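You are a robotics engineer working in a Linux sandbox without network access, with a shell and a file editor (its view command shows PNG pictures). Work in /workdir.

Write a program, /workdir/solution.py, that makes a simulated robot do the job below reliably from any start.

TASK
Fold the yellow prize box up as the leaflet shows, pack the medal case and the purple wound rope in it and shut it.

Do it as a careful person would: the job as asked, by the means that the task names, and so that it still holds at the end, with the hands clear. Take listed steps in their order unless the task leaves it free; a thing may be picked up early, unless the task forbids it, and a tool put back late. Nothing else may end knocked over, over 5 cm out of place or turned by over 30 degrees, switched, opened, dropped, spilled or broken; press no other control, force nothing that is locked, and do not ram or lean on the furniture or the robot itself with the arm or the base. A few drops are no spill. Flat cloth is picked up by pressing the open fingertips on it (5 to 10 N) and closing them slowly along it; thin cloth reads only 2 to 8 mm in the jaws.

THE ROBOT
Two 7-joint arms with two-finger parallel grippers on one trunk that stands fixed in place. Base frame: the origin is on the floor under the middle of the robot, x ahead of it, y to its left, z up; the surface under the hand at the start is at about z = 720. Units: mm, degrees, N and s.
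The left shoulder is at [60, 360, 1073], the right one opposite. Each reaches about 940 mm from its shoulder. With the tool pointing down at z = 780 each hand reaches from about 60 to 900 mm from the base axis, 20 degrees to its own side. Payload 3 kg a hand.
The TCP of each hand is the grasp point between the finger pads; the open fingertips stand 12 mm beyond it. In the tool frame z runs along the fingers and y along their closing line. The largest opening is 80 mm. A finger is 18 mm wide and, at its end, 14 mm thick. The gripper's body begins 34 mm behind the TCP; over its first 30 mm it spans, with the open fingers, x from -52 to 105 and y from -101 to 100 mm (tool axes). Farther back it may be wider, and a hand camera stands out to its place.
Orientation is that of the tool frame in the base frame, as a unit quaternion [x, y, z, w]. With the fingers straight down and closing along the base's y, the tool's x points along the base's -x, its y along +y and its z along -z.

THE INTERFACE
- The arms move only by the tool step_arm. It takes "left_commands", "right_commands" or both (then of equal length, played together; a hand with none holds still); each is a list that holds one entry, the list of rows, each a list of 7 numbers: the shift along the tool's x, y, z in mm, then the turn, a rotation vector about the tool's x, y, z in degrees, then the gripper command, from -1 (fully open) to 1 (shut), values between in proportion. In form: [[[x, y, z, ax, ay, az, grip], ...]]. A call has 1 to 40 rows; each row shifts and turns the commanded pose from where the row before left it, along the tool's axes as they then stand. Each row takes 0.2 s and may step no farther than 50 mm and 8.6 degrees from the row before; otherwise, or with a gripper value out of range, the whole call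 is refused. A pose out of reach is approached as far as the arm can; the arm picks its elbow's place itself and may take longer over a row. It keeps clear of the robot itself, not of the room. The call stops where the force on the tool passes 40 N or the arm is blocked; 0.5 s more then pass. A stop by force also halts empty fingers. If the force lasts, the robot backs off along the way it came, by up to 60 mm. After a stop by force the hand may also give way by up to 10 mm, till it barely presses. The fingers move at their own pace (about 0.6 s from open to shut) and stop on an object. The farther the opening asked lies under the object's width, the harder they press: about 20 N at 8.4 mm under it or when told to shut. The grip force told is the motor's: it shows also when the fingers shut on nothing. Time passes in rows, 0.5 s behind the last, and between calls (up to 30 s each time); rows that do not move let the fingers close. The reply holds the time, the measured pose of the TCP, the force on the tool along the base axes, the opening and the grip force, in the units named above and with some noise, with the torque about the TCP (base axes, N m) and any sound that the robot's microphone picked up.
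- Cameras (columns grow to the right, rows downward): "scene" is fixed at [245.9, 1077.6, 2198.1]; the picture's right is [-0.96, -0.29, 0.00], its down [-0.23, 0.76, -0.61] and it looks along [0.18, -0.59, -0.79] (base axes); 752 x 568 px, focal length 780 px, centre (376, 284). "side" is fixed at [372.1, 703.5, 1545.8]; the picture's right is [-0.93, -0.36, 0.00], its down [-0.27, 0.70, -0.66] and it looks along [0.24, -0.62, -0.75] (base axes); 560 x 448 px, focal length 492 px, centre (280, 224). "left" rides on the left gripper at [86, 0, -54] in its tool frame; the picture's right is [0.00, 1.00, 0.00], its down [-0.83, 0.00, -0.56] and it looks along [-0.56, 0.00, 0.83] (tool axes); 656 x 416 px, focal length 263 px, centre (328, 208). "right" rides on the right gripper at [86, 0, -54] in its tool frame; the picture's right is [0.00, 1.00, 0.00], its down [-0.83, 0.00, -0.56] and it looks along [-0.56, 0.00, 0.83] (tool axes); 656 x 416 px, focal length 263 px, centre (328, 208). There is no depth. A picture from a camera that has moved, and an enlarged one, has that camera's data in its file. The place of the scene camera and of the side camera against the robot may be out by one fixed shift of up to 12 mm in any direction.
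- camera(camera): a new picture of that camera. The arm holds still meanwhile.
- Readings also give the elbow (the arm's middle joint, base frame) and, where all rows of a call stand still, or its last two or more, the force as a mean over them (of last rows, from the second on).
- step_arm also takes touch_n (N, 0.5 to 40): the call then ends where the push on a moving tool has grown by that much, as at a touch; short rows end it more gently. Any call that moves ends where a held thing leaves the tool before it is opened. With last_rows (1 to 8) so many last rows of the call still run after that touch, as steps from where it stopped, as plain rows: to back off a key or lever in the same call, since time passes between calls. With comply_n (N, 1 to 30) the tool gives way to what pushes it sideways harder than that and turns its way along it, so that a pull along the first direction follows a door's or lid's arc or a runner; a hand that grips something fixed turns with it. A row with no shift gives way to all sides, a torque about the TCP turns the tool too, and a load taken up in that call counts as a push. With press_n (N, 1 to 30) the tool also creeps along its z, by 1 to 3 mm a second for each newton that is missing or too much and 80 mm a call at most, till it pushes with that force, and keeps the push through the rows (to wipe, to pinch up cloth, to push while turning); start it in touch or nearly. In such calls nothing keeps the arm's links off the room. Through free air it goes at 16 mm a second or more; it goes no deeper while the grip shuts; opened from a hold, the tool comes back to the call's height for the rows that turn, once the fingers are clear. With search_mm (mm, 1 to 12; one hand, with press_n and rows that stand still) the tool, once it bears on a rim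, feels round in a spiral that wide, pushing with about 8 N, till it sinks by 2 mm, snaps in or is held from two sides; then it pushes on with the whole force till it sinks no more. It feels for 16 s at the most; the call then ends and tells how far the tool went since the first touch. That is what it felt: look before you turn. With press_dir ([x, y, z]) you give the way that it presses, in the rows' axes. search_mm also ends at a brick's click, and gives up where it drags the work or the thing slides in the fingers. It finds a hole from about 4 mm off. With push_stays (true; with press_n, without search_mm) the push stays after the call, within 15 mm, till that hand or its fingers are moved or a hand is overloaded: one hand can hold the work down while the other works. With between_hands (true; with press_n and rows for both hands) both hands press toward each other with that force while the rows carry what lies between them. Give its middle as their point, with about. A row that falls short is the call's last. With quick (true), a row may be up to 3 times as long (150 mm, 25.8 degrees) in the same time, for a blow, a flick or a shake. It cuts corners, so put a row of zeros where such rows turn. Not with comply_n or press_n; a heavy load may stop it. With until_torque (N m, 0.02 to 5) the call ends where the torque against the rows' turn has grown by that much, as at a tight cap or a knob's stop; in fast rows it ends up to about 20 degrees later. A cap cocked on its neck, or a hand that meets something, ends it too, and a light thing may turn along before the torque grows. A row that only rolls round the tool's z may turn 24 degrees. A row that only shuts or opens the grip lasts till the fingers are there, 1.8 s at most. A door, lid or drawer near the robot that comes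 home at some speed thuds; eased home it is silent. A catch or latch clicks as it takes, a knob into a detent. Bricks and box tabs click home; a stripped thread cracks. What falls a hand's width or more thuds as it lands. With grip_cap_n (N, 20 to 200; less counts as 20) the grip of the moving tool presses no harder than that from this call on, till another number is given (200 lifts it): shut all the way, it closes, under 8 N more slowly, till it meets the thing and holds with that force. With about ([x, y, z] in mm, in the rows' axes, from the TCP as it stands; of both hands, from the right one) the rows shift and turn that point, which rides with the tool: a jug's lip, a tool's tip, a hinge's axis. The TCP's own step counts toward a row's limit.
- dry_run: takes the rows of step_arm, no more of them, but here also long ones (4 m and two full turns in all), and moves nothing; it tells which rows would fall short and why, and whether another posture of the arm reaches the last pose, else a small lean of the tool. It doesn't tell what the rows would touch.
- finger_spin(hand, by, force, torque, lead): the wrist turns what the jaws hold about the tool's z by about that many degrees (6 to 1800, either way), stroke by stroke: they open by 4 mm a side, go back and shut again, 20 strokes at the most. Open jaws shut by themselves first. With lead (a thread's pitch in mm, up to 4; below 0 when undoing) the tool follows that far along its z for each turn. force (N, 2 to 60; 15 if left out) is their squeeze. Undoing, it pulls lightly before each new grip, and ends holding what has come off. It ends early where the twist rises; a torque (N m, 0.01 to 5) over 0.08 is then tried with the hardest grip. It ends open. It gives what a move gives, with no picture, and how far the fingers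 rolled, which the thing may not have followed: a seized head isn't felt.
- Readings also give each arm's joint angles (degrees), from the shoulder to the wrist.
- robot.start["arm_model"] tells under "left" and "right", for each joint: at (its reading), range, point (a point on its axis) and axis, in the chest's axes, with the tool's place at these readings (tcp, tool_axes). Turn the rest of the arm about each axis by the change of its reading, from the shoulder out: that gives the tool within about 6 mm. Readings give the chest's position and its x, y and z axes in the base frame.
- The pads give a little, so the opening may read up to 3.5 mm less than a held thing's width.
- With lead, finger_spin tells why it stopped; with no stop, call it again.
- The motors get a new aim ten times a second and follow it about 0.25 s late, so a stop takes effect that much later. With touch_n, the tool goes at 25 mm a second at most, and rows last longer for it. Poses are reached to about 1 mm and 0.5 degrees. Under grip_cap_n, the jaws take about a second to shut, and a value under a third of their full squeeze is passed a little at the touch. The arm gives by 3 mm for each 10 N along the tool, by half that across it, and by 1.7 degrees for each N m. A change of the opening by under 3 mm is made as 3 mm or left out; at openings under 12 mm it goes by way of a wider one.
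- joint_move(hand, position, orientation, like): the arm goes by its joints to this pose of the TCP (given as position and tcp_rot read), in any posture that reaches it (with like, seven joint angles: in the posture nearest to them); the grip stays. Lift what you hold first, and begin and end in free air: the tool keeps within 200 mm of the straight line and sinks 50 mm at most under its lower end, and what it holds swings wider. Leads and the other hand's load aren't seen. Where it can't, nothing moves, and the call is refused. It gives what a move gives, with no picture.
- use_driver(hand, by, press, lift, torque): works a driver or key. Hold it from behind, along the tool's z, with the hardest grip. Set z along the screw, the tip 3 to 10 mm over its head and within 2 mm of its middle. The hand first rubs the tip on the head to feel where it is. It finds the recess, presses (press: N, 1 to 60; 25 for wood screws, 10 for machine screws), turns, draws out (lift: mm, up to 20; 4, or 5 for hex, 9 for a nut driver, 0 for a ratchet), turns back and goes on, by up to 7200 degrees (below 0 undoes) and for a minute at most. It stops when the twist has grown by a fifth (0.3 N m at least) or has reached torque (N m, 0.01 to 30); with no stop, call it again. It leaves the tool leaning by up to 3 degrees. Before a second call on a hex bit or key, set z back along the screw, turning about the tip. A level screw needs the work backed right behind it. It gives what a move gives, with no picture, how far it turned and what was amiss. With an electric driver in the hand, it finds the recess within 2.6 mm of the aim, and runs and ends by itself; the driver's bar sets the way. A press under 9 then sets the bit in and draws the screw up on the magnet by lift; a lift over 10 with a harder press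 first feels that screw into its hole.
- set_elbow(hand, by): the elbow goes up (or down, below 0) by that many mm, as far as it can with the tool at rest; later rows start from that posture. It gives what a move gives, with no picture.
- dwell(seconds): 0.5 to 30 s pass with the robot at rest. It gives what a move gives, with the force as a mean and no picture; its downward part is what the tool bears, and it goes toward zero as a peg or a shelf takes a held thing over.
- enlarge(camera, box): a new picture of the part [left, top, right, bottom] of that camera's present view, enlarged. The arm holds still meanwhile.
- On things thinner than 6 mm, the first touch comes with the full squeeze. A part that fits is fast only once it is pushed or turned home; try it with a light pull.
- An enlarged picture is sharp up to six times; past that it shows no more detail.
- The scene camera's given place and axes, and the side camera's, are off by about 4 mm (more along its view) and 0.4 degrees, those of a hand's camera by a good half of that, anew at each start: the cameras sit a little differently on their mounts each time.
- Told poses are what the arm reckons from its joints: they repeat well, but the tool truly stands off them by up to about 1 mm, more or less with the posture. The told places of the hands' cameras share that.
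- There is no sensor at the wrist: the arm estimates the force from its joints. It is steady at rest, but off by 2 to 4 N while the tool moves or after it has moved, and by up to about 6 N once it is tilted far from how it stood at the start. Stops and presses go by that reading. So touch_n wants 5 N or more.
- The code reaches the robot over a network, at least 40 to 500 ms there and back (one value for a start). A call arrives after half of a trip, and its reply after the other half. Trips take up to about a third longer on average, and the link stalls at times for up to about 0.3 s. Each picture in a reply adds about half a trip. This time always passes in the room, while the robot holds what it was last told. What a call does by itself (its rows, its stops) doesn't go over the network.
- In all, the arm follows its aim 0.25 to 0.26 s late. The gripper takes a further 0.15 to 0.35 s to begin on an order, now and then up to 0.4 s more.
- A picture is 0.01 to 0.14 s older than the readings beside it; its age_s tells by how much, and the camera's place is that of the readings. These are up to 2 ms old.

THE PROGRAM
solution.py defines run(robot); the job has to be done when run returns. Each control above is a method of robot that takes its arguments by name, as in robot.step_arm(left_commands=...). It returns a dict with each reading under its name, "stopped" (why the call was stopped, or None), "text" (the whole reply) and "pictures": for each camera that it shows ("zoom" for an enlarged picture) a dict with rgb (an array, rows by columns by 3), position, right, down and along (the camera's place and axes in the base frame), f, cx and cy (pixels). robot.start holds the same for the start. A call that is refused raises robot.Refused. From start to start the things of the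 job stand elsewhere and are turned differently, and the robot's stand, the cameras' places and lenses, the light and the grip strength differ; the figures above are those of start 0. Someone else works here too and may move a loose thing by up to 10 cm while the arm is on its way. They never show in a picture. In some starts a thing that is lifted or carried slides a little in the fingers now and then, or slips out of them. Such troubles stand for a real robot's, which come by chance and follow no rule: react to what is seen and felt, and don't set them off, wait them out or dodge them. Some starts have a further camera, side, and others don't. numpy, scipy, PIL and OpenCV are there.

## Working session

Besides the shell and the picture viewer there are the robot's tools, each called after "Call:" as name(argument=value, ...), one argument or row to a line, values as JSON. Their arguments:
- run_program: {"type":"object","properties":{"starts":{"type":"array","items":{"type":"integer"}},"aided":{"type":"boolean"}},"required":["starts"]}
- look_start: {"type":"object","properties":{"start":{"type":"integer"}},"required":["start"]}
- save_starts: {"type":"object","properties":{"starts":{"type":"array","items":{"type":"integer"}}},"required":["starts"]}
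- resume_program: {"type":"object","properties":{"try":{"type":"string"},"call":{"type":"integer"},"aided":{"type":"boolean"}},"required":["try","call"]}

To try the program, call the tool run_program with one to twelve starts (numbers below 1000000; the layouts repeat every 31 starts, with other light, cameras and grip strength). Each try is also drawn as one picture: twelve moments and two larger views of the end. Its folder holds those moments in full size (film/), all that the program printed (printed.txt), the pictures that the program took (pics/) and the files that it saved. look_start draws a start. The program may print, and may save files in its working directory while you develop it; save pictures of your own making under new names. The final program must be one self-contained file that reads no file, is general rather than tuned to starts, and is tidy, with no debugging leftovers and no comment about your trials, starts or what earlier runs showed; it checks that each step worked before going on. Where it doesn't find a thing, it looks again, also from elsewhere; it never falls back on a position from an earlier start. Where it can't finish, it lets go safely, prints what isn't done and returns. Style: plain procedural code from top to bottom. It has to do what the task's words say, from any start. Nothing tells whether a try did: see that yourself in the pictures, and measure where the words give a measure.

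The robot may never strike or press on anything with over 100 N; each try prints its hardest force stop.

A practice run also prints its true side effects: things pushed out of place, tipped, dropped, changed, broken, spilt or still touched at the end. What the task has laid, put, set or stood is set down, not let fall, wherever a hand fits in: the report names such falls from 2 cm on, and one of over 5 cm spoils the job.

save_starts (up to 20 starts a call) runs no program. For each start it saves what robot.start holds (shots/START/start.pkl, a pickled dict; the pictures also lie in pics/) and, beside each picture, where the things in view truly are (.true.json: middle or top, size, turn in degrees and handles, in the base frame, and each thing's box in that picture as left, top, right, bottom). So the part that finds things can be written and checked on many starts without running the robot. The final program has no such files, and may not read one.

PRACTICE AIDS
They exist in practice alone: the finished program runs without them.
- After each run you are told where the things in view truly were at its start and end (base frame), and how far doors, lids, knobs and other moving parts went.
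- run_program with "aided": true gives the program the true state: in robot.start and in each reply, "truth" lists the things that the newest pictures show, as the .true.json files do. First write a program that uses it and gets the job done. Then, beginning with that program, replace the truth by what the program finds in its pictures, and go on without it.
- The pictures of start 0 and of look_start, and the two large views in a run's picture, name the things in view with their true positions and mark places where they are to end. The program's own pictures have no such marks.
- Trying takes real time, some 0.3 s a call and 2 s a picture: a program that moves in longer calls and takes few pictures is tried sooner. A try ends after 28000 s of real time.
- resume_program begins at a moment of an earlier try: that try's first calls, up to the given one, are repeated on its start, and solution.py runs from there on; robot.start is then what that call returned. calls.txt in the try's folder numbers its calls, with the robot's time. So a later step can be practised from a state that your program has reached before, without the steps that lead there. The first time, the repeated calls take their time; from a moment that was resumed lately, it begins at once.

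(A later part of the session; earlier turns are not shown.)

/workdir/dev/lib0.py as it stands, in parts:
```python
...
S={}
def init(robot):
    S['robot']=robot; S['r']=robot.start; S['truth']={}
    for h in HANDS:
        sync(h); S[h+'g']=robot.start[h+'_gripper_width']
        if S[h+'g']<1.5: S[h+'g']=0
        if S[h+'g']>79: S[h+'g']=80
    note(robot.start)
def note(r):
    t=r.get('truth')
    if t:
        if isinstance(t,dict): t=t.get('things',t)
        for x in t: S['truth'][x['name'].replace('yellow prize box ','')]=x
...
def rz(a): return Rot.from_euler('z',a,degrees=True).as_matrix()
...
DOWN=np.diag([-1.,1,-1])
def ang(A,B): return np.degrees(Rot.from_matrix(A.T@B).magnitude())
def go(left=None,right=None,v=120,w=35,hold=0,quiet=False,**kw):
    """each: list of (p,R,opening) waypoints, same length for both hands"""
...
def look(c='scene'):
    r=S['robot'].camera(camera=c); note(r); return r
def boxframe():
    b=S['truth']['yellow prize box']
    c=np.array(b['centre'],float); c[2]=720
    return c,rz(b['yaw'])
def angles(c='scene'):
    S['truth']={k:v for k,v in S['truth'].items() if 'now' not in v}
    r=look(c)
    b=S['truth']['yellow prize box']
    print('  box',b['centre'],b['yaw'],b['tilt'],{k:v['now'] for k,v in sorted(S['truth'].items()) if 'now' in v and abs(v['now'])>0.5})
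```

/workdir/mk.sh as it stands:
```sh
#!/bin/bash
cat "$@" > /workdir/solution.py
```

Call:
run_program(
  starts=[11],
  aided=true,
)

```text
start 11: the program ran to its end; ended at 12 s after 8 calls; force stops 0; side effects: prize box is still touched; picture: runs/004_start11/film.png
truly, at the start (base frame, mm): yellow prize box middle [551.0, 5.0, 721.0], turned -85.0 degrees; medal case middle [770.0, -211.0, 728.0], turned 178.0 degrees; yellow prize box inside top [555.0, 6.0, 723.0], turned -85.0 degrees; purple wound rope middle [530.0, 397.0, 736.0], turned -14.0 degrees; yellow prize box left inner wall middle [531.0, 214.0, 721.0], turned to 0.0 degrees (shut 90.0, open 0.0); yellow prize box right inner wall middle [570.0, -204.0, 721.0], turned to 0.0 degrees (shut 90.0, open 0.0); yellow prize box left wall top middle [535.0, 178.0, 721.0], turned to 0.0 degrees (shut 90.0, open 0.0); yellow prize box right wall top middle [567.0, -168.0, 721.0], turned to 0.0 degrees (shut 90.0, open 0.0); yellow prize box left outer wall middle [538.0, 142.0, 721.0], turned to -0.0 degrees (shut 90.0, open 0.0); yellow prize box left front ear middle [452.0, 121.0, 721.0], turned to -0.0 degrees (shut 90.0, open 0.0); yellow prize box right outer wall middle [564.0, -131.0, 721.0], turned to -0.0 degrees (shut 90.0, open 0.0); yellow prize box right back ear middle [650.0, -111.0, 721.0], turned to 0.0 degrees (shut 90.0, open 0.0); yellow prize box left back ear middle [627.0, 137.0, 721.0], turned to 0.0 degrees (shut 90.0, open 0.0); yellow prize box right lid wing middle [737.0, -95.0, 721.0], turned to 0.0 degrees (shut 90.0, open 0.0); yellow prize box right front ear middle [475.0, -127.0, 721.0], turned to -0.0 degrees (shut 90.0, open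 0.0); yellow prize box front wall middle [463.0, -3.0, 721.0], turned to 0.0 degrees (shut 90.0, open 0.0)
truly, at the end (base frame, mm): yellow prize box middle [552.0, 5.0, 721.0], turned -85.0 degrees; medal case middle [770.0, -211.0, 728.0], turned 178.0 degrees; yellow prize box inside top [556.0, 5.0, 723.0], turned -85.0 degrees; purple wound rope middle [530.0, 397.0, 736.0], turned -14.0 degrees; yellow prize box right inner wall middle [571.0, -205.0, 722.0], turned to -0.0 degrees (shut 90.0, open 0.0); yellow prize box left outer wall middle [539.0, 141.0, 722.0], turned to 0.0 degrees (shut 90.0, open 0.0); yellow prize box right wall top middle [568.0, -168.0, 722.0], turned to -0.0 degrees (shut 90.0, open 0.0); yellow prize box left back ear middle [628.0, 137.0, 722.0], turned to 0.0 degrees (shut 90.0, open 0.0); yellow prize box left wall top middle [536.0, 178.0, 722.0], turned to -0.0 degrees (shut 90.0, open 0.0); yellow prize box left front ear middle [453.0, 121.0, 722.0], turned to 0.0 degrees (shut 90.0, open 0.0); yellow prize box back wall middle [641.0, 13.0, 721.0], turned to 0.0 degrees (shut 90.0, open 0.0); yellow prize box front wall middle [463.0, -3.0, 722.0], turned to 0.0 degrees (shut 90.0, open 0.0); yellow prize box right outer wall middle [564.0, -132.0, 721.0], turned to -0.0 degrees (shut 90.0, open 0.0); yellow prize box left inner wall middle [532.0, 214.0, 722.0], turned to -0.0 degrees (shut 90.0, open 0.0); yellow prize box right front ear middle [476.0, -127.0, 722.0], turned to -0.0 degrees (shut 90.0, open 0.0); yellow prize box right back ear middle [651.0, -111.0, 722.0], turned to 0.0 degrees (shut 90.0, open 0.0)
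truly, parts that move: yellow prize box left inner wall turns from 90 (shut) to 0 (open) degrees: 0 at the start, 0 to 0 on the way, -0 at the end; yellow prize box right inner wall turns from 90 (shut) to 0 (open) degrees: 0 at the start, 0 to 0 on the way, -0 at the end; yellow prize box left wall top turns from 90 (shut) to 0 (open) degrees: 0 at the start, 0 to 0 on the way, -0 at the end; yellow prize box right wall top turns from 90 (shut) to 0 (open) degrees: 0 at the start, 0 to 0 on the way, -0 at the end; yellow prize box left outer wall turns from 90 (shut) to 0 (open) degrees: -0 at the start, -0 to -0 on the way, 0 at the end; yellow prize box left front ear turns from 90 (shut) to 0 (open) degrees: -0 at the start, -0 to -0 on the way, 0 at the end; yellow prize box right outer wall turns from 90 (shut) to 0 (open) degrees: -0 at the start, -0 to -0 on the way, -0 at the end; yellow prize box right back ear turns from 90 (shut) to 0 (open) degrees: 0 at the start, 0 to 0 on the way, 0 at the end
n about the tool's z of: [190.0, -210.0]
chest position: [0.1, 0.0, 1072.9]
chest axes: [[1.0, 0.0, 0.0], [0.0, 1.0, 0.0], [0.0, 0.0, 1.0]]
stopped in row 3 (left hand): the force on the tool changed by as much as was asked; the commanded pose now lies on the row's line, as far along as the tool got
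t=9.1 R p=[ 573.6 -254.4  732.6] e=[-0.1 -0.4 12.6] a=0.3 F=[-2.3 -0.2  0.9] w=0.0 |  stopped in row 3 (right hand): the force on the tool changed by as much as was asked; the commanded pose now lies on the row's line, as far along as the tool got
time_s: 9.1
left_position: [544.5, 75.5, 735.4]
left_tcp_rot: [0.674, 0.738, 0.0, 0.001]
left_force: [-1.6, -0.2, 0.4]
left_wrist_torque: [-0.03, -0.13, -0.18]
left_gripper_width: 0.0
left_grasp_force: 30.3
left_joint angles: [17.7, 38.8, 10.9, 120.6, -18.4, 21.9, -41.5]
left_elbow: [304.0, 265.9, 1268.1]
right_position: [573.6, -254.4, 732.6]
right_tcp_rot: [0.736, -0.677, -0.001, -0.002]
right_force: [-2.3, -0.2, 0.9]
right_wrist_torque: [-0.07, 0.0, 0.19]
right_gripper_width: 0.0
right_grasp_force: 30.0
right_joint angles: [-1.0, 35.8, 9.9, 128.1, -19.0, 17.4, -69.6]
right_elbow: [311.1, -350.1, 1282.1]
right joints allow a turn about the tool's z of: [240.0, -170.0]
chest position: [0.1, 0.0, 1072.9]
chest axes: [[1.0, 0.0, 0.0], [0.0, 1.0, 0.0], [0.0, 0.0, 1.0]]
stopped in row 3 (right hand): the force on the tool changed by as much as was asked; the commanded pose now lies on the row's line, as far along as the tool got
t=11.1 L p=[544.9  75.3 735.3] e=[ 0.5  0.  -0.1] a=0.2 F=[-4.3  2.2  9.6] w=0.0 |  
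time_s: 11.1
left_position: [544.9, 75.3, 735.3]
left_tcp_rot: [0.674, 0.738, 0.001, 0.002]
left_force: [-4.3, 2.2, 9.6]
left_mean force: [-4.27, 2.15, 9.63]
left_still pressing with: 10
left_wrist_torque: [0.03, -0.03, -0.17]
left_gripper_width: 0.0
left_grasp_force: 30.3
left_joint angles: [17.7, 38.9, 10.8, 120.5, -18.4, 21.9, -41.5]
left_elbow: [304.0, 265.9, 1268.1]
right_position: [573.5, -254.3, 732.7]
right_tcp_rot: [0.736, -0.677, 0.0, -0.002]
right_force: [-1.9, 0.4, -0.1]
right_mean force: [-1.94, 0.36, -0.07]
right_wrist_torque: [-0.07, -0.02, 0.2]
right_gripper_width: 0.0
right_grasp_force: 30.4
right_joint angles: [-1.0, 35.8, 9.9, 128.1, -19.0, 17.3, -69.6]
right_elbow: [311.1, -350.1, 1282.1]
left joints allow a turn about the tool's z of: [200.0, -210.0]
chest position: [-0.1, 0.0, 1072.9]
chest axes: [[1.0, 0.0, 0.0002], [0.0, 1.0, 0.0], [-0.0002, 0.0, 1.0]]
  box [552.0, 5.0, 721.0] -85.0 0 {}
```

```bash
cd /workdir; head -60 runs/004_start11/printed.txt; ls runs/004_start11/pics; cat runs/004_start11/calls.txt
```

```text
<class 'list'> 16
t=3.4 L p=[544.9  74.3 779.2] e=[ 0.  -0.4 -0.8] a=0.2 F=[-0.3 -2.  -0.9] w=0.0 | R p=[ 573.4 -254.   779.7] e=[-0.3  0.  -0.3] a=0.3 F=[-1.1  0.3  1.2] w=0.0 |  
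time_s: 3.4
left_position: [544.9, 74.3, 779.2]
left_tcp_rot: [0.676, 0.737, 0.001, 0.001]
left_force: [-0.3, -2.0, -0.9]
left_wrist_torque: [0.3, -0.06, -0.09]
left_gripper_width: 0.0
left_grasp_force: 30.6
left_joint angles: [16.0, 32.7, 13.2, 122.7, -16.3, 26.2, -43.2]
left_elbow: [284.1, 276.1, 1294.9]
right_position: [573.4, -254.0, 779.7]
right_tcp_rot: [0.737, -0.676, -0.001, -0.002]
right_force: [-1.1, 0.3, 1.2]
right_wrist_torque: [-0.06, -0.02, 0.04]
right_gripper_width: 0.0
right_grasp_force: 30.9
right_joint angles: [-3.5, 28.7, 13.1, 130.6, -16.3, 22.0, -71.8]
right_elbow: [283.0, -355.1, 1311.9]
left joints allow a turn about the tool's z of: [190.0, -210.0]
right joints allow a turn about the tool's z of: [240.0, -170.0]
chest position: [-0.1, 0.0, 1072.9]
chest axes: [[1.0, 0.0, 0.0002], [0.0, 1.0, 0.0], [-0.0002, 0.0, 1.0]]
dict_keys(['stopped', 'text', 'time_s', 'left_position', 'left_tcp_rot', 'left_force', 'left_wrist_torque', 'left_gripper_width', 'left_grasp_force', 'left_joint angles', 'left_elbow', 'right_position', 'right_tcp_rot', 'right_force', 'right_wrist_torque', 'right_gripper_width', 'right_grasp_force', 'right_joint angles', 'right_elbow', "left joints allow a turn about the tool's z of", "right joints allow a turn about the tool's z of", 'chest position', 'chest axes', 'truth', 'pictures']) dict_keys([]) 2.533003568649292
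t=6.2 L p=[544.4  75.3 735.4] e=[-0.5  0.6 15.4] a=0.2 F=[-2.3  0.   0.2] w=0.0 |  stopped in row 3 (left hand): the force on the tool changed by as much as was asked; the commanded pose now lies on the row's line, as far along as the tool got
time_s: 6.2
left_position: [544.4, 75.3, 735.4]
left_tcp_rot: [0.674, 0.738, 0.0, 0.001]
left_force: [-2.3, 0.0, 0.2]
left_wrist_torque: [-0.09, -0.22, -0.13]
left_gripper_width: 0.0
left_grasp_force: 30.1
left_joint angles: [17.7, 38.8, 10.9, 120.6, -18.3, 21.9, -41.5]
left_elbow: [304.0, 265.9, 1268.1]
right_position: [573.5, -254.3, 779.7]
right_tcp_rot: [0.736, -0.677, -0.001, -0.002]
right_force: [-1.2, 0.9, -0.1]
right_wrist_torque: [-0.1, -0.03, 0.05]
right_gripper_width: 0.0
right_grasp_force: 30.4
right_joint angles: [-3.5, 28.6, 13.1, 130.6, -16.2, 22.0, -71.7]
right_elbow: [283.0, -355.1, 1311.9]
left joints allow a turn about the tool's z of: [190.0, -210.0]
chest position: [0.1, 0.0, 1072.9]
chest axes: [[1.0, 0.0, 0.0], [0.0, 1.0, 0.0], [0.0, 0.0, 1.0]]
stopped in row 3 (left hand): the force on the tool changed by as much as was asked; the commanded pose now lies on the row's line, as far along as the tool got
t=9.1 R p=[ 573.6 -254.4  732.6] e=[-0.1 -0.4 12.6] a=0.3 F=[-2.3 -0.2  0.9] w=0.0 |  stopped in row 3 (right hand): the force on the tool changed by as much as was asked; the commanded pose now lies on the row's line, as far along as the tool got
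time_s: 9.1
left_position: [544.5, 75.5, 735.4]
left_tcp_rot: [0.674, 0.738, 0.0, 0.001]
left_force: [-1.6, -0.2, 0.4]
left_wrist_torque: [-0.03, -0.13, -0.18]
left_gripper_width: 0.0
left_grasp_force: 30.3
left_joint angles: [17.7, 38.8, 10.9, 120.6, -18.4, 21.9, -41.5]
left_elbow: [304.0, 265.9, 1268.1]
right_position: [573.6, -254.4, 732.6]
right_tcp_rot: [0.736, -0.677, -0.001, -0.002]
right_force: [-2.3, -0.2, 0.9]
right_wrist_torque: [-0.07, 0.0, 0.19]
000_left.json
000_left.png
000_right.json
000_right.png
000_scene.json
000_scene.png
000_side.json
000_side.png
006_scene.json
006_scene.png
007_right.json
007_right.png
008_left.json
008_left.png
009_side.json
009_side.png
1 3.4 s step_arm
2 6.2 s step_arm
3 9.1 s step_arm
4 11.1 s step_arm
5 11.2 s camera
6 11.5 s camera
7 11.7 s camera
8 11.9 s camera
```

View /workdir/runs/004_start11/film.png

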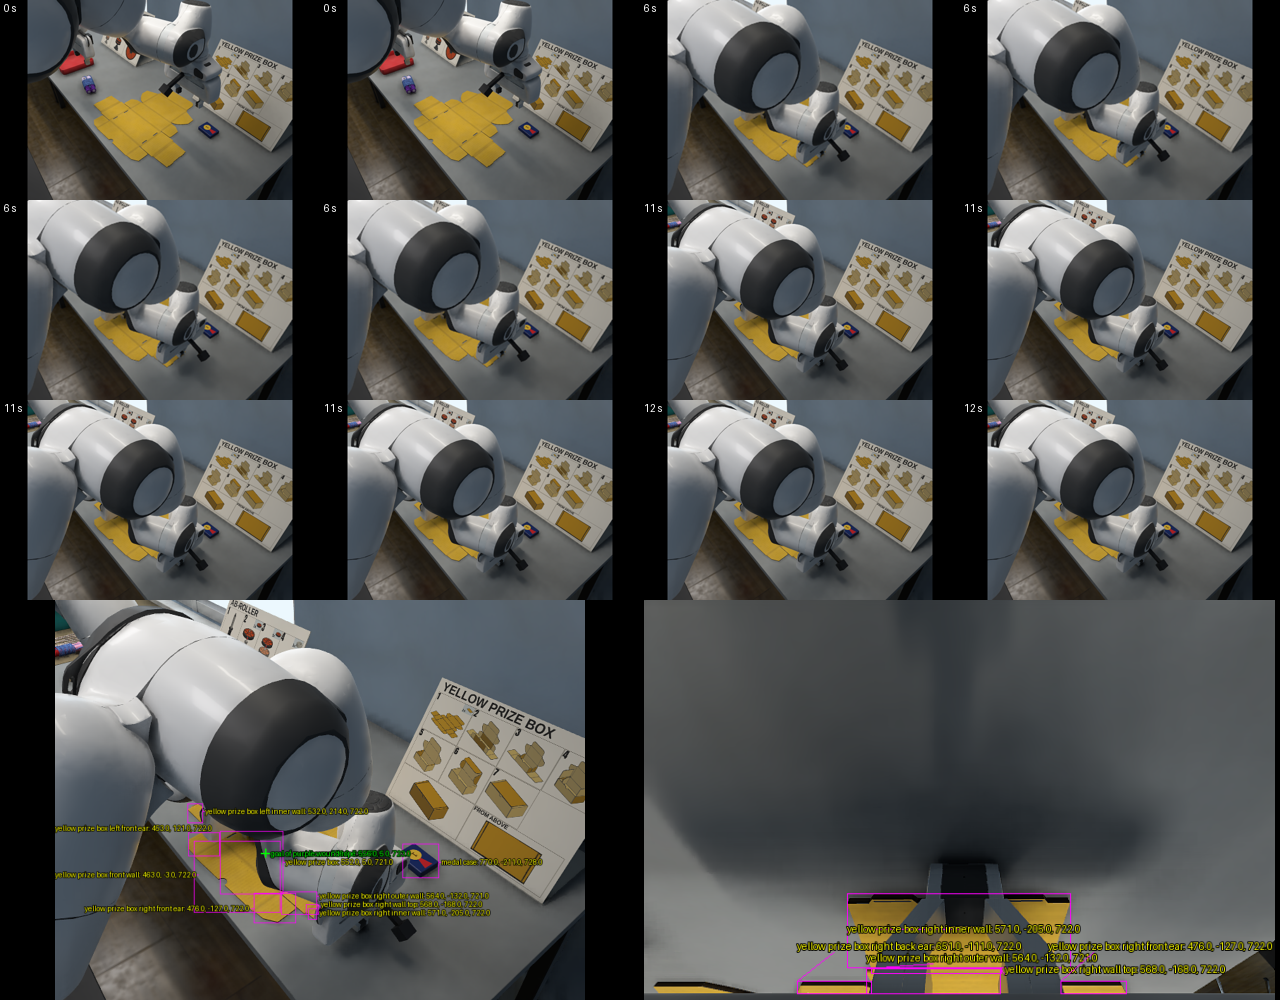

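```bash
cd /workdir; cat >> dev/lib0.py <<'E'
def proj(pic,P):
    d=np.asarray(P,float)-pic['position']; z=d@pic['along']
    return np.stack([pic['cx']+pic['f']*(d@pic['right'])/z,pic['cy']+pic['f']*(d@pic['down'])/z],-1)
def zoom(c,P,mm):
    pic=S['robot'].start['pictures'].get(c) if c in('scene','side') else None
    if pic is None: pic=S.setdefault('cam'+c,None) if c in('scene','side') else None
    if pic is None:
        pic=look(c)['pictures'][c]; S['cam'+c]=pic
    u,v=proj(pic,P); s=pic['f']*mm/np.linalg.norm(P-pic['position'])
    H,Wd=pic['rgb'].shape[:2]
    b=[int(max(0,u-s*1.3)),int(max(0,v-s)),int(min(Wd,u+s*1.3)),int(min(H,v+s))]
    try:
        r=S['robot'].enlarge(camera=c,box=b); note(r); return r
    except Exception as e: print('zoom failed',e)
E
cat > dev/e2.py <<'E'
def run(robot):
    init(robot)
    cam=robot.start['pictures']['scene']['position']
    P=np.array([560,-200,930.])
    d=cam-P; d/=np.linalg.norm(d)
    z=np.array([0,0,-1.]); z-=d*(z@d); z/=np.linalg.norm(z)
    R=np.stack([-d,np.cross(z,-d),z],1)
    go(right=(P,R,30))
    zoom('scene',P-R[:,2]*10,50); zoom('scene',P-R[:,2]*70,140)
    R=R@rz(90) if ang(R@rz(90),DOWN)<ang(R@rz(-90),DOWN) else R@rz(-90)
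    go(right=(P,R,0))
    zoom('scene',P-R[:,2]*10,50); zoom('scene',P-R[:,2]*70,140)
E
./mk.sh dev/lib0.py dev/e2.py
cat > mo.py <<'E'
import sys,glob,os
from PIL import Image,ImageDraw
# usage: mo.py run pattern cols width [from to]
run=sys.argv[1]
if run=='last': run=sorted(glob.glob('runs/*'))[-1]
elif not os.path.isdir(run): run=glob.glob(f'runs/{run}*')[0]
fs=sorted(f for p in sys.argv[2].split(',') for f in glob.glob(f'{run}/pics/*{p}*.png') if not os.path.basename(f).startswith('000'))
if len(sys.argv)>5: fs=fs[int(sys.argv[5]):int(sys.argv[6]) if len(sys.argv)>6 else None]
cols=int(sys.argv[3]);w=int(sys.argv[4])
ims=[Image.open(f).convert('RGB') for f in fs]
ims=[i.resize((w,int(w*i.size[1]/i.size[0])),Image.LANCZOS) for i in ims]
h=max(i.size[1] for i in ims)
W=Image.new('RGB',(w*min(cols,len(ims)),h*((len(ims)+cols-1)//cols)))
for k,i in enumerate(ims):
    ImageDraw.Draw(i).text((3,3),os.path.basename(fs[k])[:-4],fill=(255,0,0),font_size=16)
    W.paste(i,(w*(k%cols),h*(k//cols)))
W.save('pics/mo.png');print(run,len(fs))
E
```

```text
(no output)
```

Call:
run_program(
  starts=[12],
  aided=true,
)

```text
start 12: the program ran to its end; ended at 7 s after 6 calls; force stops 0; side effects: none; picture: runs/005_start12/film.png
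truly, at the start (base frame, mm): yellow prize box middle [559.0, -30.0, 721.0], turned -121.0 degrees; medal case middle [597.0, -329.0, 728.0], turned 78.0 degrees; yellow prize box inside top [562.0, -32.0, 723.0], turned -121.0 degrees; purple wound rope middle [619.0, 368.0, 736.0], turned 142.0 degrees; yellow prize box right inner wall middle [450.0, -209.0, 721.0], turned to 0.0 degrees (shut 90.0, open 0.0); yellow prize box right wall top middle [469.0, -178.0, 721.0], turned to 0.0 degrees (shut 90.0, open 0.0); yellow prize box right outer wall middle [488.0, -147.0, 721.0], turned to -0.0 degrees (shut 90.0, open 0.0); yellow prize box right back ear middle [569.0, -182.0, 721.0], turned to 0.0 degrees (shut 90.0, open 0.0); yellow prize box left front ear middle [549.0, 122.0, 721.0], turned to -0.0 degrees (shut 90.0, open 0.0); yellow prize box right lid wing middle [649.0, -221.0, 721.0], turned to 0.0 degrees (shut 90.0, open 0.0); yellow prize box right front ear middle [419.0, -91.0, 721.0], turned to -0.0 degrees (shut 90.0, open 0.0); yellow prize box left inner wall middle [668.0, 150.0, 721.0], turned to 0.0 degrees (shut 90.0, open 0.0); yellow prize box left wall top middle [649.0, 119.0, 721.0], turned to 0.0 degrees (shut 90.0, open 0.0); yellow prize box left outer wall middle [630.0, 87.0, 721.0], turned to -0.0 degrees (shut 90.0, open 0.0); yellow prize box front wall middle [483.0, 16.0, 721.0], turned to 0.0 degrees (shut 90.0, open 0.0); yellow prize box back wall middle [635.0, -76.0, 721.0], turned to -0.0 degrees (shut 90.0, open 0.0)
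truly, at the end (base frame, mm): yellow prize box middle [559.0, -30.0, 721.0], turned -121.0 degrees; medal case middle [597.0, -329.0, 728.0], turned 78.0 degrees; yellow prize box inside top [562.0, -32.0, 723.0], turned -121.0 degrees; purple wound rope middle [619.0, 368.0, 736.0], turned 142.0 degrees; yellow prize box right back ear middle [569.0, -182.0, 721.0], turned to 0.0 degrees (shut 90.0, open 0.0); yellow prize box right outer wall middle [488.0, -147.0, 721.0], turned to -0.0 degrees (shut 90.0, open 0.0); yellow prize box right lid wing middle [649.0, -221.0, 721.0], turned to 0.0 degrees (shut 90.0, open 0.0); yellow prize box right wall top middle [469.0, -178.0, 721.0], turned to 0.0 degrees (shut 90.0, open 0.0); yellow prize box right inner wall middle [450.0, -209.0, 721.0], turned to 0.0 degrees (shut 90.0, open 0.0); yellow prize box back wall middle [635.0, -76.0, 721.0], turned to -0.0 degrees (shut 90.0, open 0.0); yellow prize box lid middle [710.0, -121.0, 721.0], turned to -0.0 degrees (shut 90.0, open 0.0); yellow prize box right front ear middle [419.0, -91.0, 721.0], turned to -0.0 degrees (shut 90.0, open 0.0); yellow prize box left front ear middle [549.0, 122.0, 721.0], turned to -0.0 degrees (shut 90.0, open 0.0); yellow prize box tuck flap middle [782.0, -165.0, 721.0], turned to -0.0 degrees (shut 90.0, open 0.0); yellow prize box front wall middle [483.0, 16.0, 721.0], turned to 0.0 degrees (shut 90.0, open 0.0); yellow prize box left inner wall middle [668.0, 150.0, 721.0], turned to 0.0 degrees (shut 90.0, open 0.0)
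truly, parts that move: yellow prize box right inner wall turns from 90 (shut) to 0 (open) degrees: 0 at the start, 0 to 0 on the way, 0 at the end; yellow prize box right wall top turns from 90 (shut) to 0 (open) degrees: 0 at the start, 0 to 0 on the way, 0 at the end; yellow prize box right outer wall turns from 90 (shut) to 0 (open) degrees: -0 at the start, -0 to -0 on the way, -0 at the end; yellow prize box right back ear turns from 90 (shut) to 0 (open) degrees: 0 at the start, 0 to 0 on the way, 0 at the end; yellow prize box left front ear turns from 90 (shut) to 0 (open) degrees: -0 at the start, -0 to -0 on the way, -0 at the end; yellow prize box right lid wing turns from 90 (shut) to 0 (open) degrees: 0 at the start, 0 to 0 on the way, 0 at the end; yellow prize box right front ear turns from 90 (shut) to 0 (open) degrees: -0 at the start, -0 to -0 on the way, -0 at the end; yellow prize box left inner wall turns from 90 (shut) to 0 (open) degrees: 0 at the start, 0 to 0 on the way, 0 at the end
t=3.3 R p=[ 559.5 -200.6  929.7] e=[-0.5 -0.6 -0.3] a=0.1 F=[-1.  -1.3  0.4] w=29.8 |  
t=7.0 R p=[ 559.6 -200.1  929.8] e=[-0.4 -0.1 -0.2] a=0.2 F=[-1.7 -0.9  1.6] w=0.0 |
```

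```bash
cd /workdir; python3 mo.py last zoom 2 752
```

```text
runs/005_start12 4
```

View /workdir/pics/mo.png

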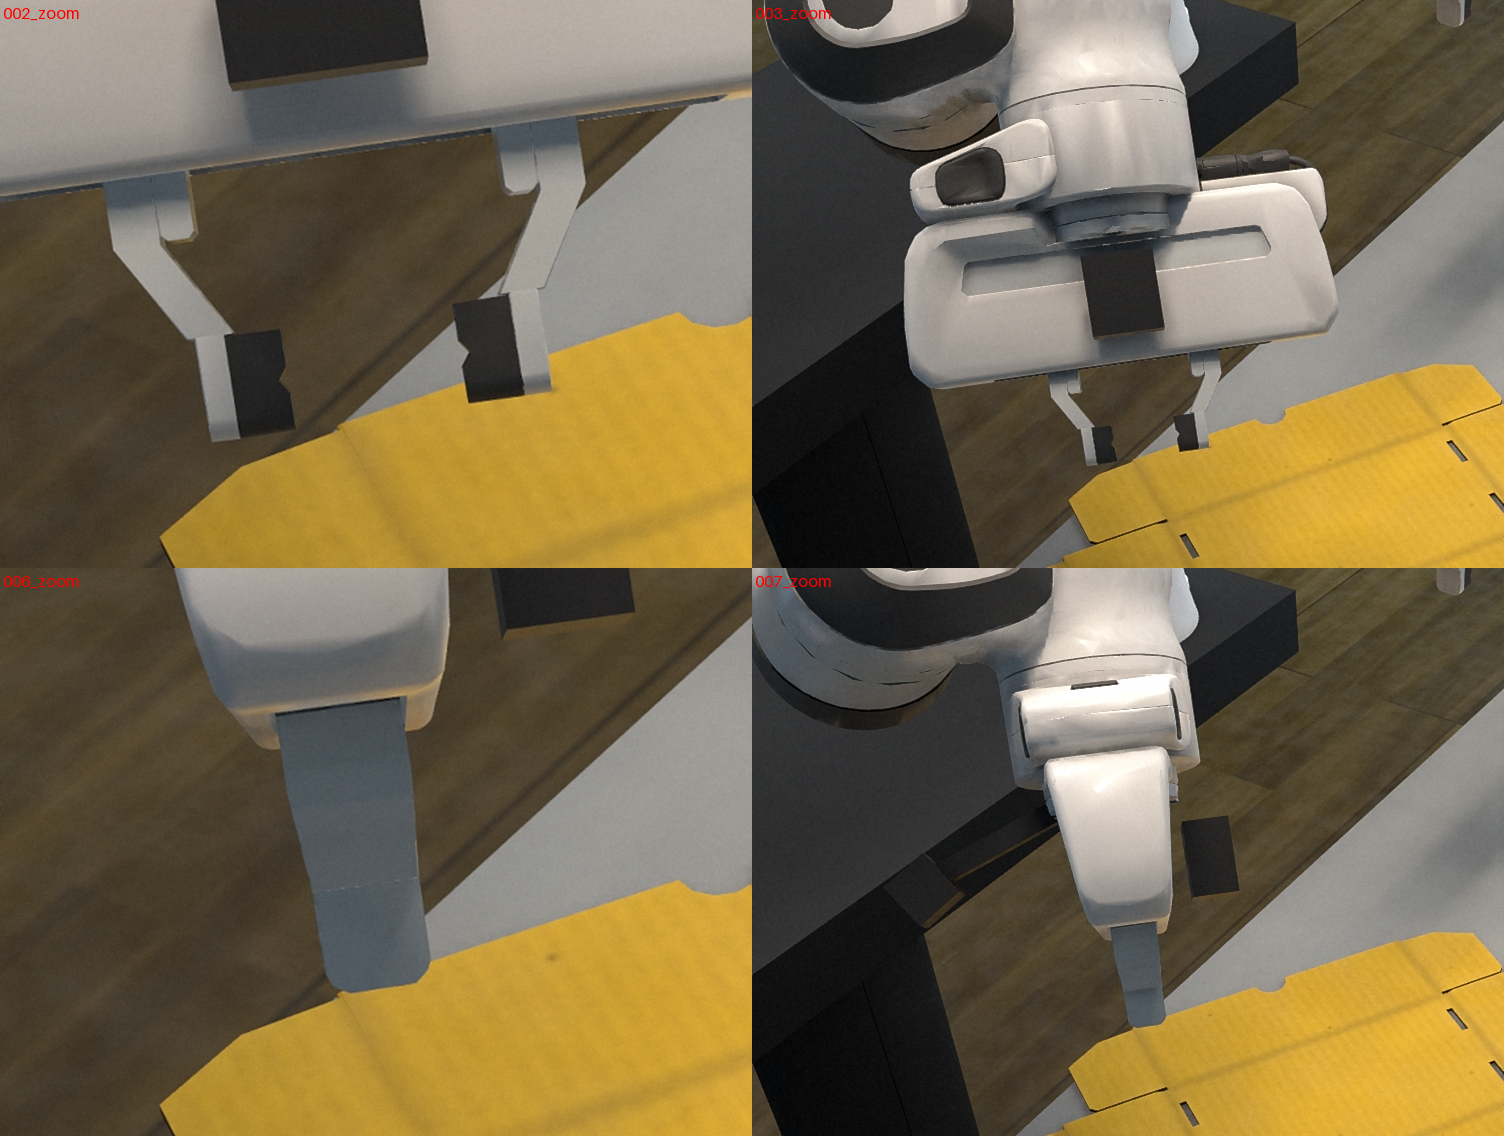

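```bash
cd /workdir; cat > dev/e3.py <<'E'
def run(robot):
    init(robot)
    c,B=boxframe()
    W=lambda x,y,z:c+B@np.array([x,y,z+12.],float)   # fingertip point -> TCP, tool vertical
    Rb=B@rz(90)@DOWN   # fingers close along box Y? 
    print(B.T@Rb)
    Rl=Rb@rz(90); Rr=Rb
    go(left=(W(-85,-20,40),Rl,0),right=(W(172,-85,40),Rr,0))
    go(left=(W(-85,-20,-5),),touch_n=5)
    go(right=(W(172,-85,-5),),touch_n=5)
    z0=S['right'][0][2]-732
    go(left=(None,),press_n=12,push_stays=True,hold=6)
    go(right=(W(172,-85,z0+0.3),))
    go(right=(W(155,-85,z0+0.3),),touch_n=5,v=10)
    x0=(B.T@(S['right'][0]-c))[0]; print('x0',x0,z0)
    zoom('scene',W(130,-85,0),90)
    def arc(a,under=0): 
        return W(x0-50*(1-np.cos(np.radians(a)))-1.0,-85,z0+0.3+50*np.sin(np.radians(a))-under)
    go(right=[(arc(a),) for a in (0,3,6,10,15,20)],v=20)
    angles(); zoom('scene',W(130,-85,0),90)
    go(right=[(arc(a),) for a in (25,30,35,40,45)],v=20)
    angles(); zoom('scene',W(130,-85,0),90)
    go(right=(W(175,-85,36),)); angles()
    go(right=(W(175,-85,15),))
    go(right=[(W(160,-85,15),),(W(135,-85,30),),(W(116,-85,40),)],v=40); angles()
    go(right=(W(175,-85,40),)); angles()
    robot.dwell(seconds=10); angles()
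    go(right=[(W(116,-85,35),),(W(95,-85,35),)],v=40); angles()
    go(right=(W(175,-85,40),)); angles()
    robot.dwell(seconds=10); angles()
    go(right=[(W(116,-85,35),),(W(95,-85,35),),(W(80,-85,22),)],v=40); angles()
    go(right=(W(80,-85,70),)); angles()
    robot.dwell(seconds=10); angles()
    robot.dwell(seconds=30); angles()
    zoom('scene',W(130,-85,0),90)
E
./mk.sh dev/lib0.py dev/e3.py
```

```text
(no output)
```

Call:
run_program(
  starts=[18],
  aided=true,
)

```text
start 18: the program ran to its end; ended at 100 s after 37 calls; force stops 1, the hardest at 40 N; side effects: prize box is still touched; picture: runs/006_start18/film.png
truly, at the start (base frame, mm): yellow prize box middle [506.0, 49.0, 721.0], turned -82.0 degrees; medal case middle [592.0, -296.0, 728.0], turned 169.0 degrees; yellow prize box inside top [510.0, 50.0, 723.0], turned -82.0 degrees; purple wound rope middle [644.0, 465.0, 736.0], turned -83.0 degrees; yellow prize box right inner wall middle [534.0, -159.0, 721.0], turned to 0.0 degrees (shut 90.0, open 0.0); yellow prize box right wall top middle [529.0, -123.0, 721.0], turned to 0.0 degrees (shut 90.0, open 0.0); yellow prize box right outer wall middle [524.0, -86.0, 721.0], turned to -0.0 degrees (shut 90.0, open 0.0); yellow prize box right front ear middle [436.0, -86.0, 721.0], turned to -0.0 degrees (shut 90.0, open 0.0); yellow prize box right back ear middle [609.0, -63.0, 721.0], turned to 0.0 degrees (shut 90.0, open 0.0); yellow prize box left inner wall middle [479.0, 258.0, 721.0], turned to 0.0 degrees (shut 90.0, open 0.0); yellow prize box left wall top middle [484.0, 222.0, 721.0], turned to 0.0 degrees (shut 90.0, open 0.0); yellow prize box right lid wing middle [696.0, -43.0, 721.0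], turned to 0.0 degrees (shut 90.0, open 0.0); yellow prize box left back ear middle [577.0, 184.0, 721.0], turned to 0.0 degrees (shut 90.0, open 0.0); yellow prize box left outer wall middle [488.0, 185.0, 721.0], turned to -0.0 degrees (shut 90.0, open 0.0); yellow prize box front wall middle [418.0, 38.0, 721.0], turned to 0.0 degrees (shut 90.0, open 0.0); yellow prize box left lid wing middle [666.0, 188.0, 721.0], turned to 0.0 degrees (shut 90.0, open 0.0)
truly, at the end (base frame, mm): yellow prize box middle [509.0, 62.0, 721.0], turned -84.0 degrees; medal case middle [592.0, -296.0, 728.0], turned 169.0 degrees; yellow prize box inside top [513.0, 63.0, 723.0], turned -84.0 degrees; purple wound rope middle [644.0, 465.0, 736.0], turned -83.0 degrees; yellow prize box left outer wall middle [495.0, 198.0, 722.0], turned to 0.0 degrees (shut 90.0, open 0.0); yellow prize box right front ear middle [434.0, -69.0, 729.0], turned to 18.4 degrees (shut 90.0, open 0.0); yellow prize box left front ear middle [409.0, 177.0, 722.0], turned to 0.1 degrees (shut 90.0, open 0.0); yellow prize box front wall middle [420.0, 53.0, 722.0], turned to 0.1 degrees (shut 90.0, open 0.0); yellow prize box left wall top middle [492.0, 235.0, 722.0], turned to -0.0 degrees (shut 90.0, open 0.0); yellow prize box right outer wall middle [522.0, -74.0, 722.0], turned to 0.0 degrees (shut 90.0, open 0.0); yellow prize box left back ear middle [584.0, 195.0, 722.0], turned to 0.1 degrees (shut 90.0, open 0.0); yellow prize box back wall middle [597.0, 71.0, 722.0], turned to 0.0 degrees (shut 90.0, open 0.0); yellow prize box right wall top middle [526.0, -111.0, 722.0], turned to -0.0 degrees (shut 90.0, open 0.0); yellow prize box left inner wall middle [488.0, 271.0, 722.0],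 turned to -0.0 degrees (shut 90.0, open 0.0); yellow prize box right inner wall middle [529.0, -147.0, 722.0], turned to -0.0 degrees (shut 90.0, open 0.0); yellow prize box right back ear middle [608.0, -53.0, 722.0], turned to 0.0 degrees (shut 90.0, open 0.0)
truly, parts that move: yellow prize box right inner wall turns from 90 (shut) to 0 (open) degrees: 0 at the start, 0 to 0 on the way, -0 at the end; yellow prize box right wall top turns from 90 (shut) to 0 (open) degrees: 0 at the start, -0.1 to 0 on the way, -0 at the end; yellow prize box right outer wall turns from 90 (shut) to 0 (open) degrees: -0 at the start, -0 to -0 on the way, 0 at the end; yellow prize box right front ear turns from 90 (shut) to 0 (open) degrees: -0 at the start, -0 to 43.4 on the way, 18.4 at the end; yellow prize box right back ear turns from 90 (shut) to 0 (open) degrees: 0 at the start, 0 to 0 on the way, 0 at the end; yellow prize box left inner wall turns from 90 (shut) to 0 (open) degrees: 0 at the start, 0 to 0 on the way, -0 at the end; yellow prize box left wall top turns from 90 (shut) to 0 (open) degrees: 0 at the start, 0 to 0 on the way, -0 at the end; yellow prize box right lid wing turns from 90 (shut) to 0 (open) degrees: 0 at the start, 0 to 0 on the way, 0 at the end
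  732.7] e=[-0.7 -0.2  5.7] a=0.3 F=[-0.4 -0.6  0.4] w=0.0 |  stopped in row 2 (right hand): the force on the tool changed by as much as was asked; the commanded pose now lies on the row's line, as far along as the tool got
t=10.7 L p=[473.  129.6 735.9] e=[ 0.3  0.  -0.1] a=0.2 F=[-3.6  3.4 11. ] w=0.0 |  
t=11.6 R p=[ 445.8 -132.8  732.8] e=[ 0.   0.4 -0.2] a=0.0 F=[ 1.2  0.4 -0.5] w=0.0 |  
t=13.7 R p=[ 444.6 -124.4  733.4] e=[ 1.2 -8.1  0.4] a=0.0 F=[ 0.8 -1.1  0. ] w=0.0 |  stopped in row 7 (right hand): the force on the tool changed by as much as was asked; the commanded pose now lies on the row's line, as far along as the tool got
x0 163.1672547208403 0.7000000000000455
t=16.2 R p=[ 443.8 -121.4  749. ] e=[-0.2 -1.  -1.1] a=0.2 F=[ 1.3 -3.7 -0.7] w=0.0 |  
  box [506.0, 49.0, 721.0] -83.0 0 {'right front ear': 18.5}
t=19.4 R p=[ 442.5 -110.4  767.9] e=[ 0.1 -1.5 -0.5] a=0.2 F=[ 1.4 -5.7  2.2] w=0.0 |  
  box [507.0, 49.0, 721.0] -83.0 0 {'right front ear': 43.4}
t=20.9 R p=[ 445.8 -135.7  767.1] e=[-0.4  0.4 -0.9] a=0.2 F=[1.  0.1 0.7] w=0.0 |  
  box [507.0, 49.0, 721.0] -83.0 0 {'right front ear': 17.7}
t=22.2 R p=[ 446.  -135.8  746. ] e=[-0.2  0.3 -1. ] a=0.1 F=[0.  1.6 1.5] w=0.0 |  
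t=24.1 R p=[ 442.8 -106.5  758. ] e=[  4.8 -28.8 -14. ] a=0.4 F=[ 0.1 -1.  -0.6] w=0.0 |  stopped in row 7 (left hand): the force on the tool passed its limit at 40 N (the readings are from after the stop); the commanded pose is now the measured one
  box [508.0, 62.0, 722.0] -84.0 0 {'right front ear': 18.4}
t=25.4 R p=[ 446.  -136.9  771.4] e=[-0.2 -0.8 -0.6] a=0.1 F=[0.1 0.6 0.6] w=0.0 |  
  box [508.0, 62.0, 722.0] -84.0 0 {'right front ear': 18.4}
  box [508.0, 62.0, 721.0] -84.0 0 {'right front ear': 18.4}
t=39.5 R p=[434.3 -57.6 766.7] e=[-0.7 -0.7 -0.3] a=0.0 F=[ 1.   0.9 -1.1] w=0.0 |  
  box [508.0, 62.0, 721.0] -84.0 0 {'right front ear': 18.4}
t=41.4 R p=[ 445.2 -136.1  771.2] e=[-1.   0.  -0.8] a=0.1 F=[0.7 0.6 1.4] w=0.0 |  
  box [509.0, 62.0, 721.0] -84.0 0 {'right front ear': 18.4}
  box [509.0, 62.0, 721.0] -84.0 0 {'right front ear': 18.4}
t=56.0 R p=[431.5 -42.  752.5] e=[-1.5  0.1 -1.5] a=0.0 F=[-0.2  0.9  0.1] w=0.0 |  
  box [509.0, 62.0, 721.0] -84.0 0 {'right front ear': 18.4}
t=57.3 R p=[431.1 -42.  801.2] e=[-1.9  0.1 -0.8] a=0.1 F=[-0.5  0.9 -1.5] w=0.0 |  
  box [509.0, 62.0, 722.0] -84.0 0 {'right front ear': 18.4}
  box [509.0, 62.0, 721.0] -84.0 0 {'right front ear': 18.4}
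  box [509.0, 62.0, 721.0] -84.0 0 {'right front ear': 18.4}
```

```bash
cd /workdir; python3 mo.py last zoom 2 752; cat $(ls -d runs/* | tail -1)/printed.txt | cut -c1-200
```

```text
runs/006_start18 4
[[-0. -1.  0.]
 [-1.  0.  0.]
 [ 0.  0. -1.]]
t=3.6 L p=[472.7 129.4 771.5] e=[-1.7 -1.  -0.5] a=0.5 F=[ 1.1  0.9 -0.7] w=0.0 | R p=[ 445.5 -133.2  772.1] e=[-0.3 -0.   0.1] a=0.3 F=[-1.3 -0.4 -0.3] w=0.0 |  
t=6.1 L p=[472.7 129.6 736. ] e=[-1.7 -0.8  9. ] a=0.3 F=[-1.5  1.4  2.8] w=0.0 |  stopped in row 2 (left hand): the force on the tool changed by as much as was asked; the commanded pose now lies on t
t=8.7 R p=[ 445.1 -133.4  732.7] e=[-0.7 -0.2  5.7] a=0.3 F=[-0.4 -0.6  0.4] w=0.0 |  stopped in row 2 (right hand): the force on the tool changed by as much as was asked; the commanded pose now lies 
t=10.7 L p=[473.  129.6 735.9] e=[ 0.3  0.  -0.1] a=0.2 F=[-3.6  3.4 11. ] w=0.0 |  
t=11.6 R p=[ 445.8 -132.8  732.8] e=[ 0.   0.4 -0.2] a=0.0 F=[ 1.2  0.4 -0.5] w=0.0 |  
t=13.7 R p=[ 444.6 -124.4  733.4] e=[ 1.2 -8.1  0.4] a=0.0 F=[ 0.8 -1.1  0. ] w=0.0 |  stopped in row 7 (right hand): the force on the tool changed by as much as was asked; the commanded pose now lies
x0 163.1672547208403 0.7000000000000455
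t=16.2 R p=[ 443.8 -121.4  749. ] e=[-0.2 -1.  -1.1] a=0.2 F=[ 1.3 -3.7 -0.7] w=0.0 |  
  box [506.0, 49.0, 721.0] -83.0 0 {'right front ear': 18.5}
t=19.4 R p=[ 442.5 -110.4  767.9] e=[ 0.1 -1.5 -0.5] a=0.2 F=[ 1.4 -5.7  2.2] w=0.0 |  
  box [507.0, 49.0, 721.0] -83.0 0 {'right front ear': 43.4}
t=20.9 R p=[ 445.8 -135.7  767.1] e=[-0.4  0.4 -0.9] a=0.2 F=[1.  0.1 0.7] w=0.0 |  
  box [507.0, 49.0, 721.0] -83.0 0 {'right front ear': 17.7}
t=22.2 R p=[ 446.  -135.8  746. ] e=[-0.2  0.3 -1. ] a=0.1 F=[0.  1.6 1.5] w=0.0 |  
t=24.1 R p=[ 442.8 -106.5  758. ] e=[  4.8 -28.8 -14. ] a=0.4 F=[ 0.1 -1.  -0.6] w=0.0 |  stopped in row 7 (left hand): the force on the tool passed its limit at 40 N (the readings are from after the 
  box [508.0, 62.0, 722.0] -84.0 0 {'right front ear': 18.4}
t=25.4 R p=[ 446.  -136.9  771.4] e=[-0.2 -0.8 -0.6] a=0.1 F=[0.1 0.6 0.6] w=0.0 |  
  box [508.0, 62.0, 722.0] -84.0 0 {'right front ear': 18.4}
  box [508.0, 62.0, 721.0] -84.0 0 {'right front ear': 18.4}
t=39.5 R p=[434.3 -57.6 766.7] e=[-0.7 -0.7 -0.3] a=0.0 F=[ 1.   0.9 -1.1] w=0.0 |  
  box [508.0, 62.0, 721.0] -84.0 0 {'right front ear': 18.4}
t=41.4 R p=[ 445.2 -136.1  771.2] e=[-1.   0.  -0.8] a=0.1 F=[0.7 0.6 1.4] w=0.0 |  
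  box [509.0, 62.0, 721.0] -84.0 0 {'right front ear': 18.4}
  box [509.0, 62.0, 721.0] -84.0 0 {'right front ear': 18.4}
t=56.0 R p=[431.5 -42.  752.5] e=[-1.5  0.1 -1.5] a=0.0 F=[-0.2  0.9  0.1] w=0.0 |  
  box [509.0, 62.0, 721.0] -84.0 0 {'right front ear': 18.4}
t=57.3 R p=[431.1 -42.  801.2] e=[-1.9  0.1 -0.8] a=0.1 F=[-0.5  0.9 -1.5] w=0.0 |  
  box [509.0, 62.0, 722.0] -84.0 0 {'right front ear': 18.4}
  box [509.0, 62.0, 721.0] -84.0 0 {'right front ear': 18.4}
  box [509.0, 62.0, 721.0] -84.0 0 {'right front ear': 18.4}
```

View /workdir/pics/mo.png

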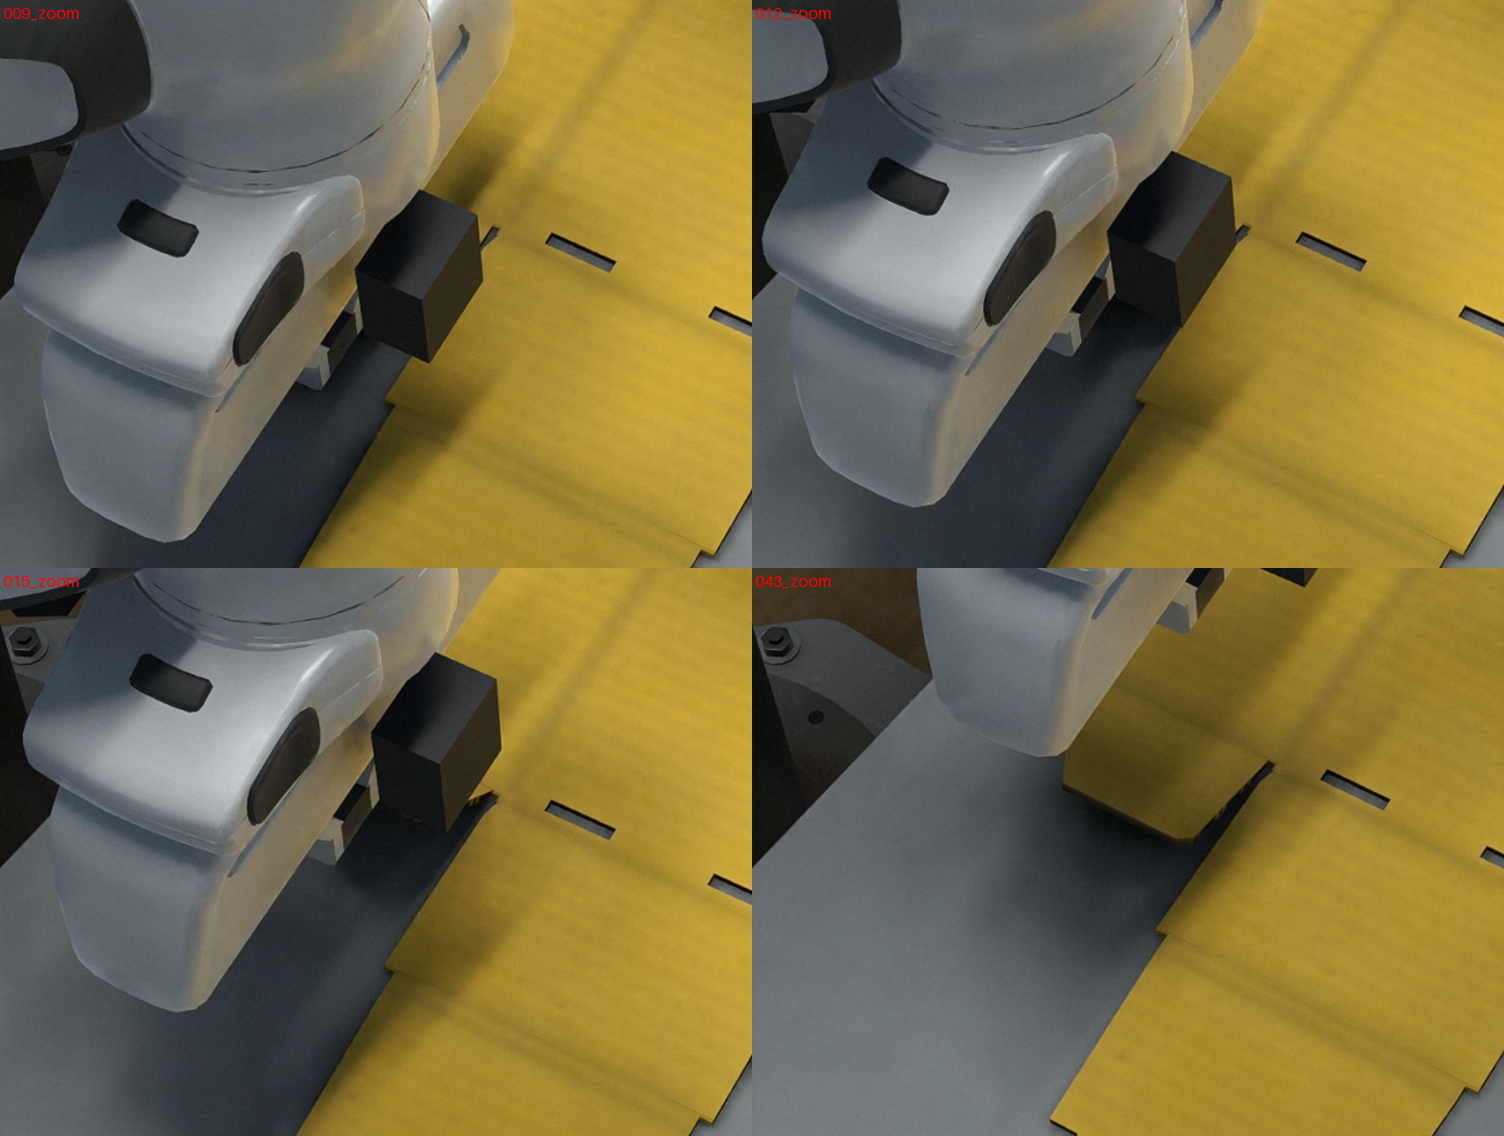

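```bash
cd /workdir; head -16 runs/006_start18/calls.txt; cat > dev/e4.py <<'E'
def run(robot):
    init(robot)
    angles()
    c,B=boxframe()
    W=lambda x,y,z:c+B@np.array([x,y,z+12.7],float)   # fingertip point -> TCP, tool vertical
    def arc(a):
        s,k=np.sin(np.radians(a)),np.cos(np.radians(a))
        if a<=90: return W(100+49*k+1.4*s+14,-85,max(1,1.4+50*s-10))
        return W(100+40*k+1.4*s+14,-85,1.4+40*s-1.4*k)
    a0=45
    for a1 in (65,90,110,130,150):
        go(right=[(arc(a),) for a in np.arange(a0,a1+1,5)],v=40,quiet=True); print(a1); angles()
        if a1==110:
            robot.dwell(seconds=20); angles()
        if a1<=110: go(right=[(arc(a),) for a in np.arange(a1,a1-50,-5)]+[(arc(a1-45)+B@[10,0,0],)],v=60,quiet=True); a0=a1-45
        else: go(right=[(arc(a),) for a in np.arange(a1,60,-5)],v=60,quiet=True); a0=65
        angles()
        if a1 in(90,150):
            robot.dwell(seconds=20); angles()
E
./mk.sh dev/lib0.py dev/e4.py
```

```text
1 3.6 s step_arm
2 6.1 s step_arm
3 8.7 s step_arm
4 10.7 s step_arm
5 11.6 s step_arm
6 13.7 s step_arm
7 13.8 s enlarge
8 16.2 s step_arm
9 16.3 s camera
10 16.6 s enlarge
11 19.4 s step_arm
12 19.5 s camera
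13 19.8 s enlarge
14 20.9 s step_arm
15 21.1 s camera
16 22.2 s step_arm
```

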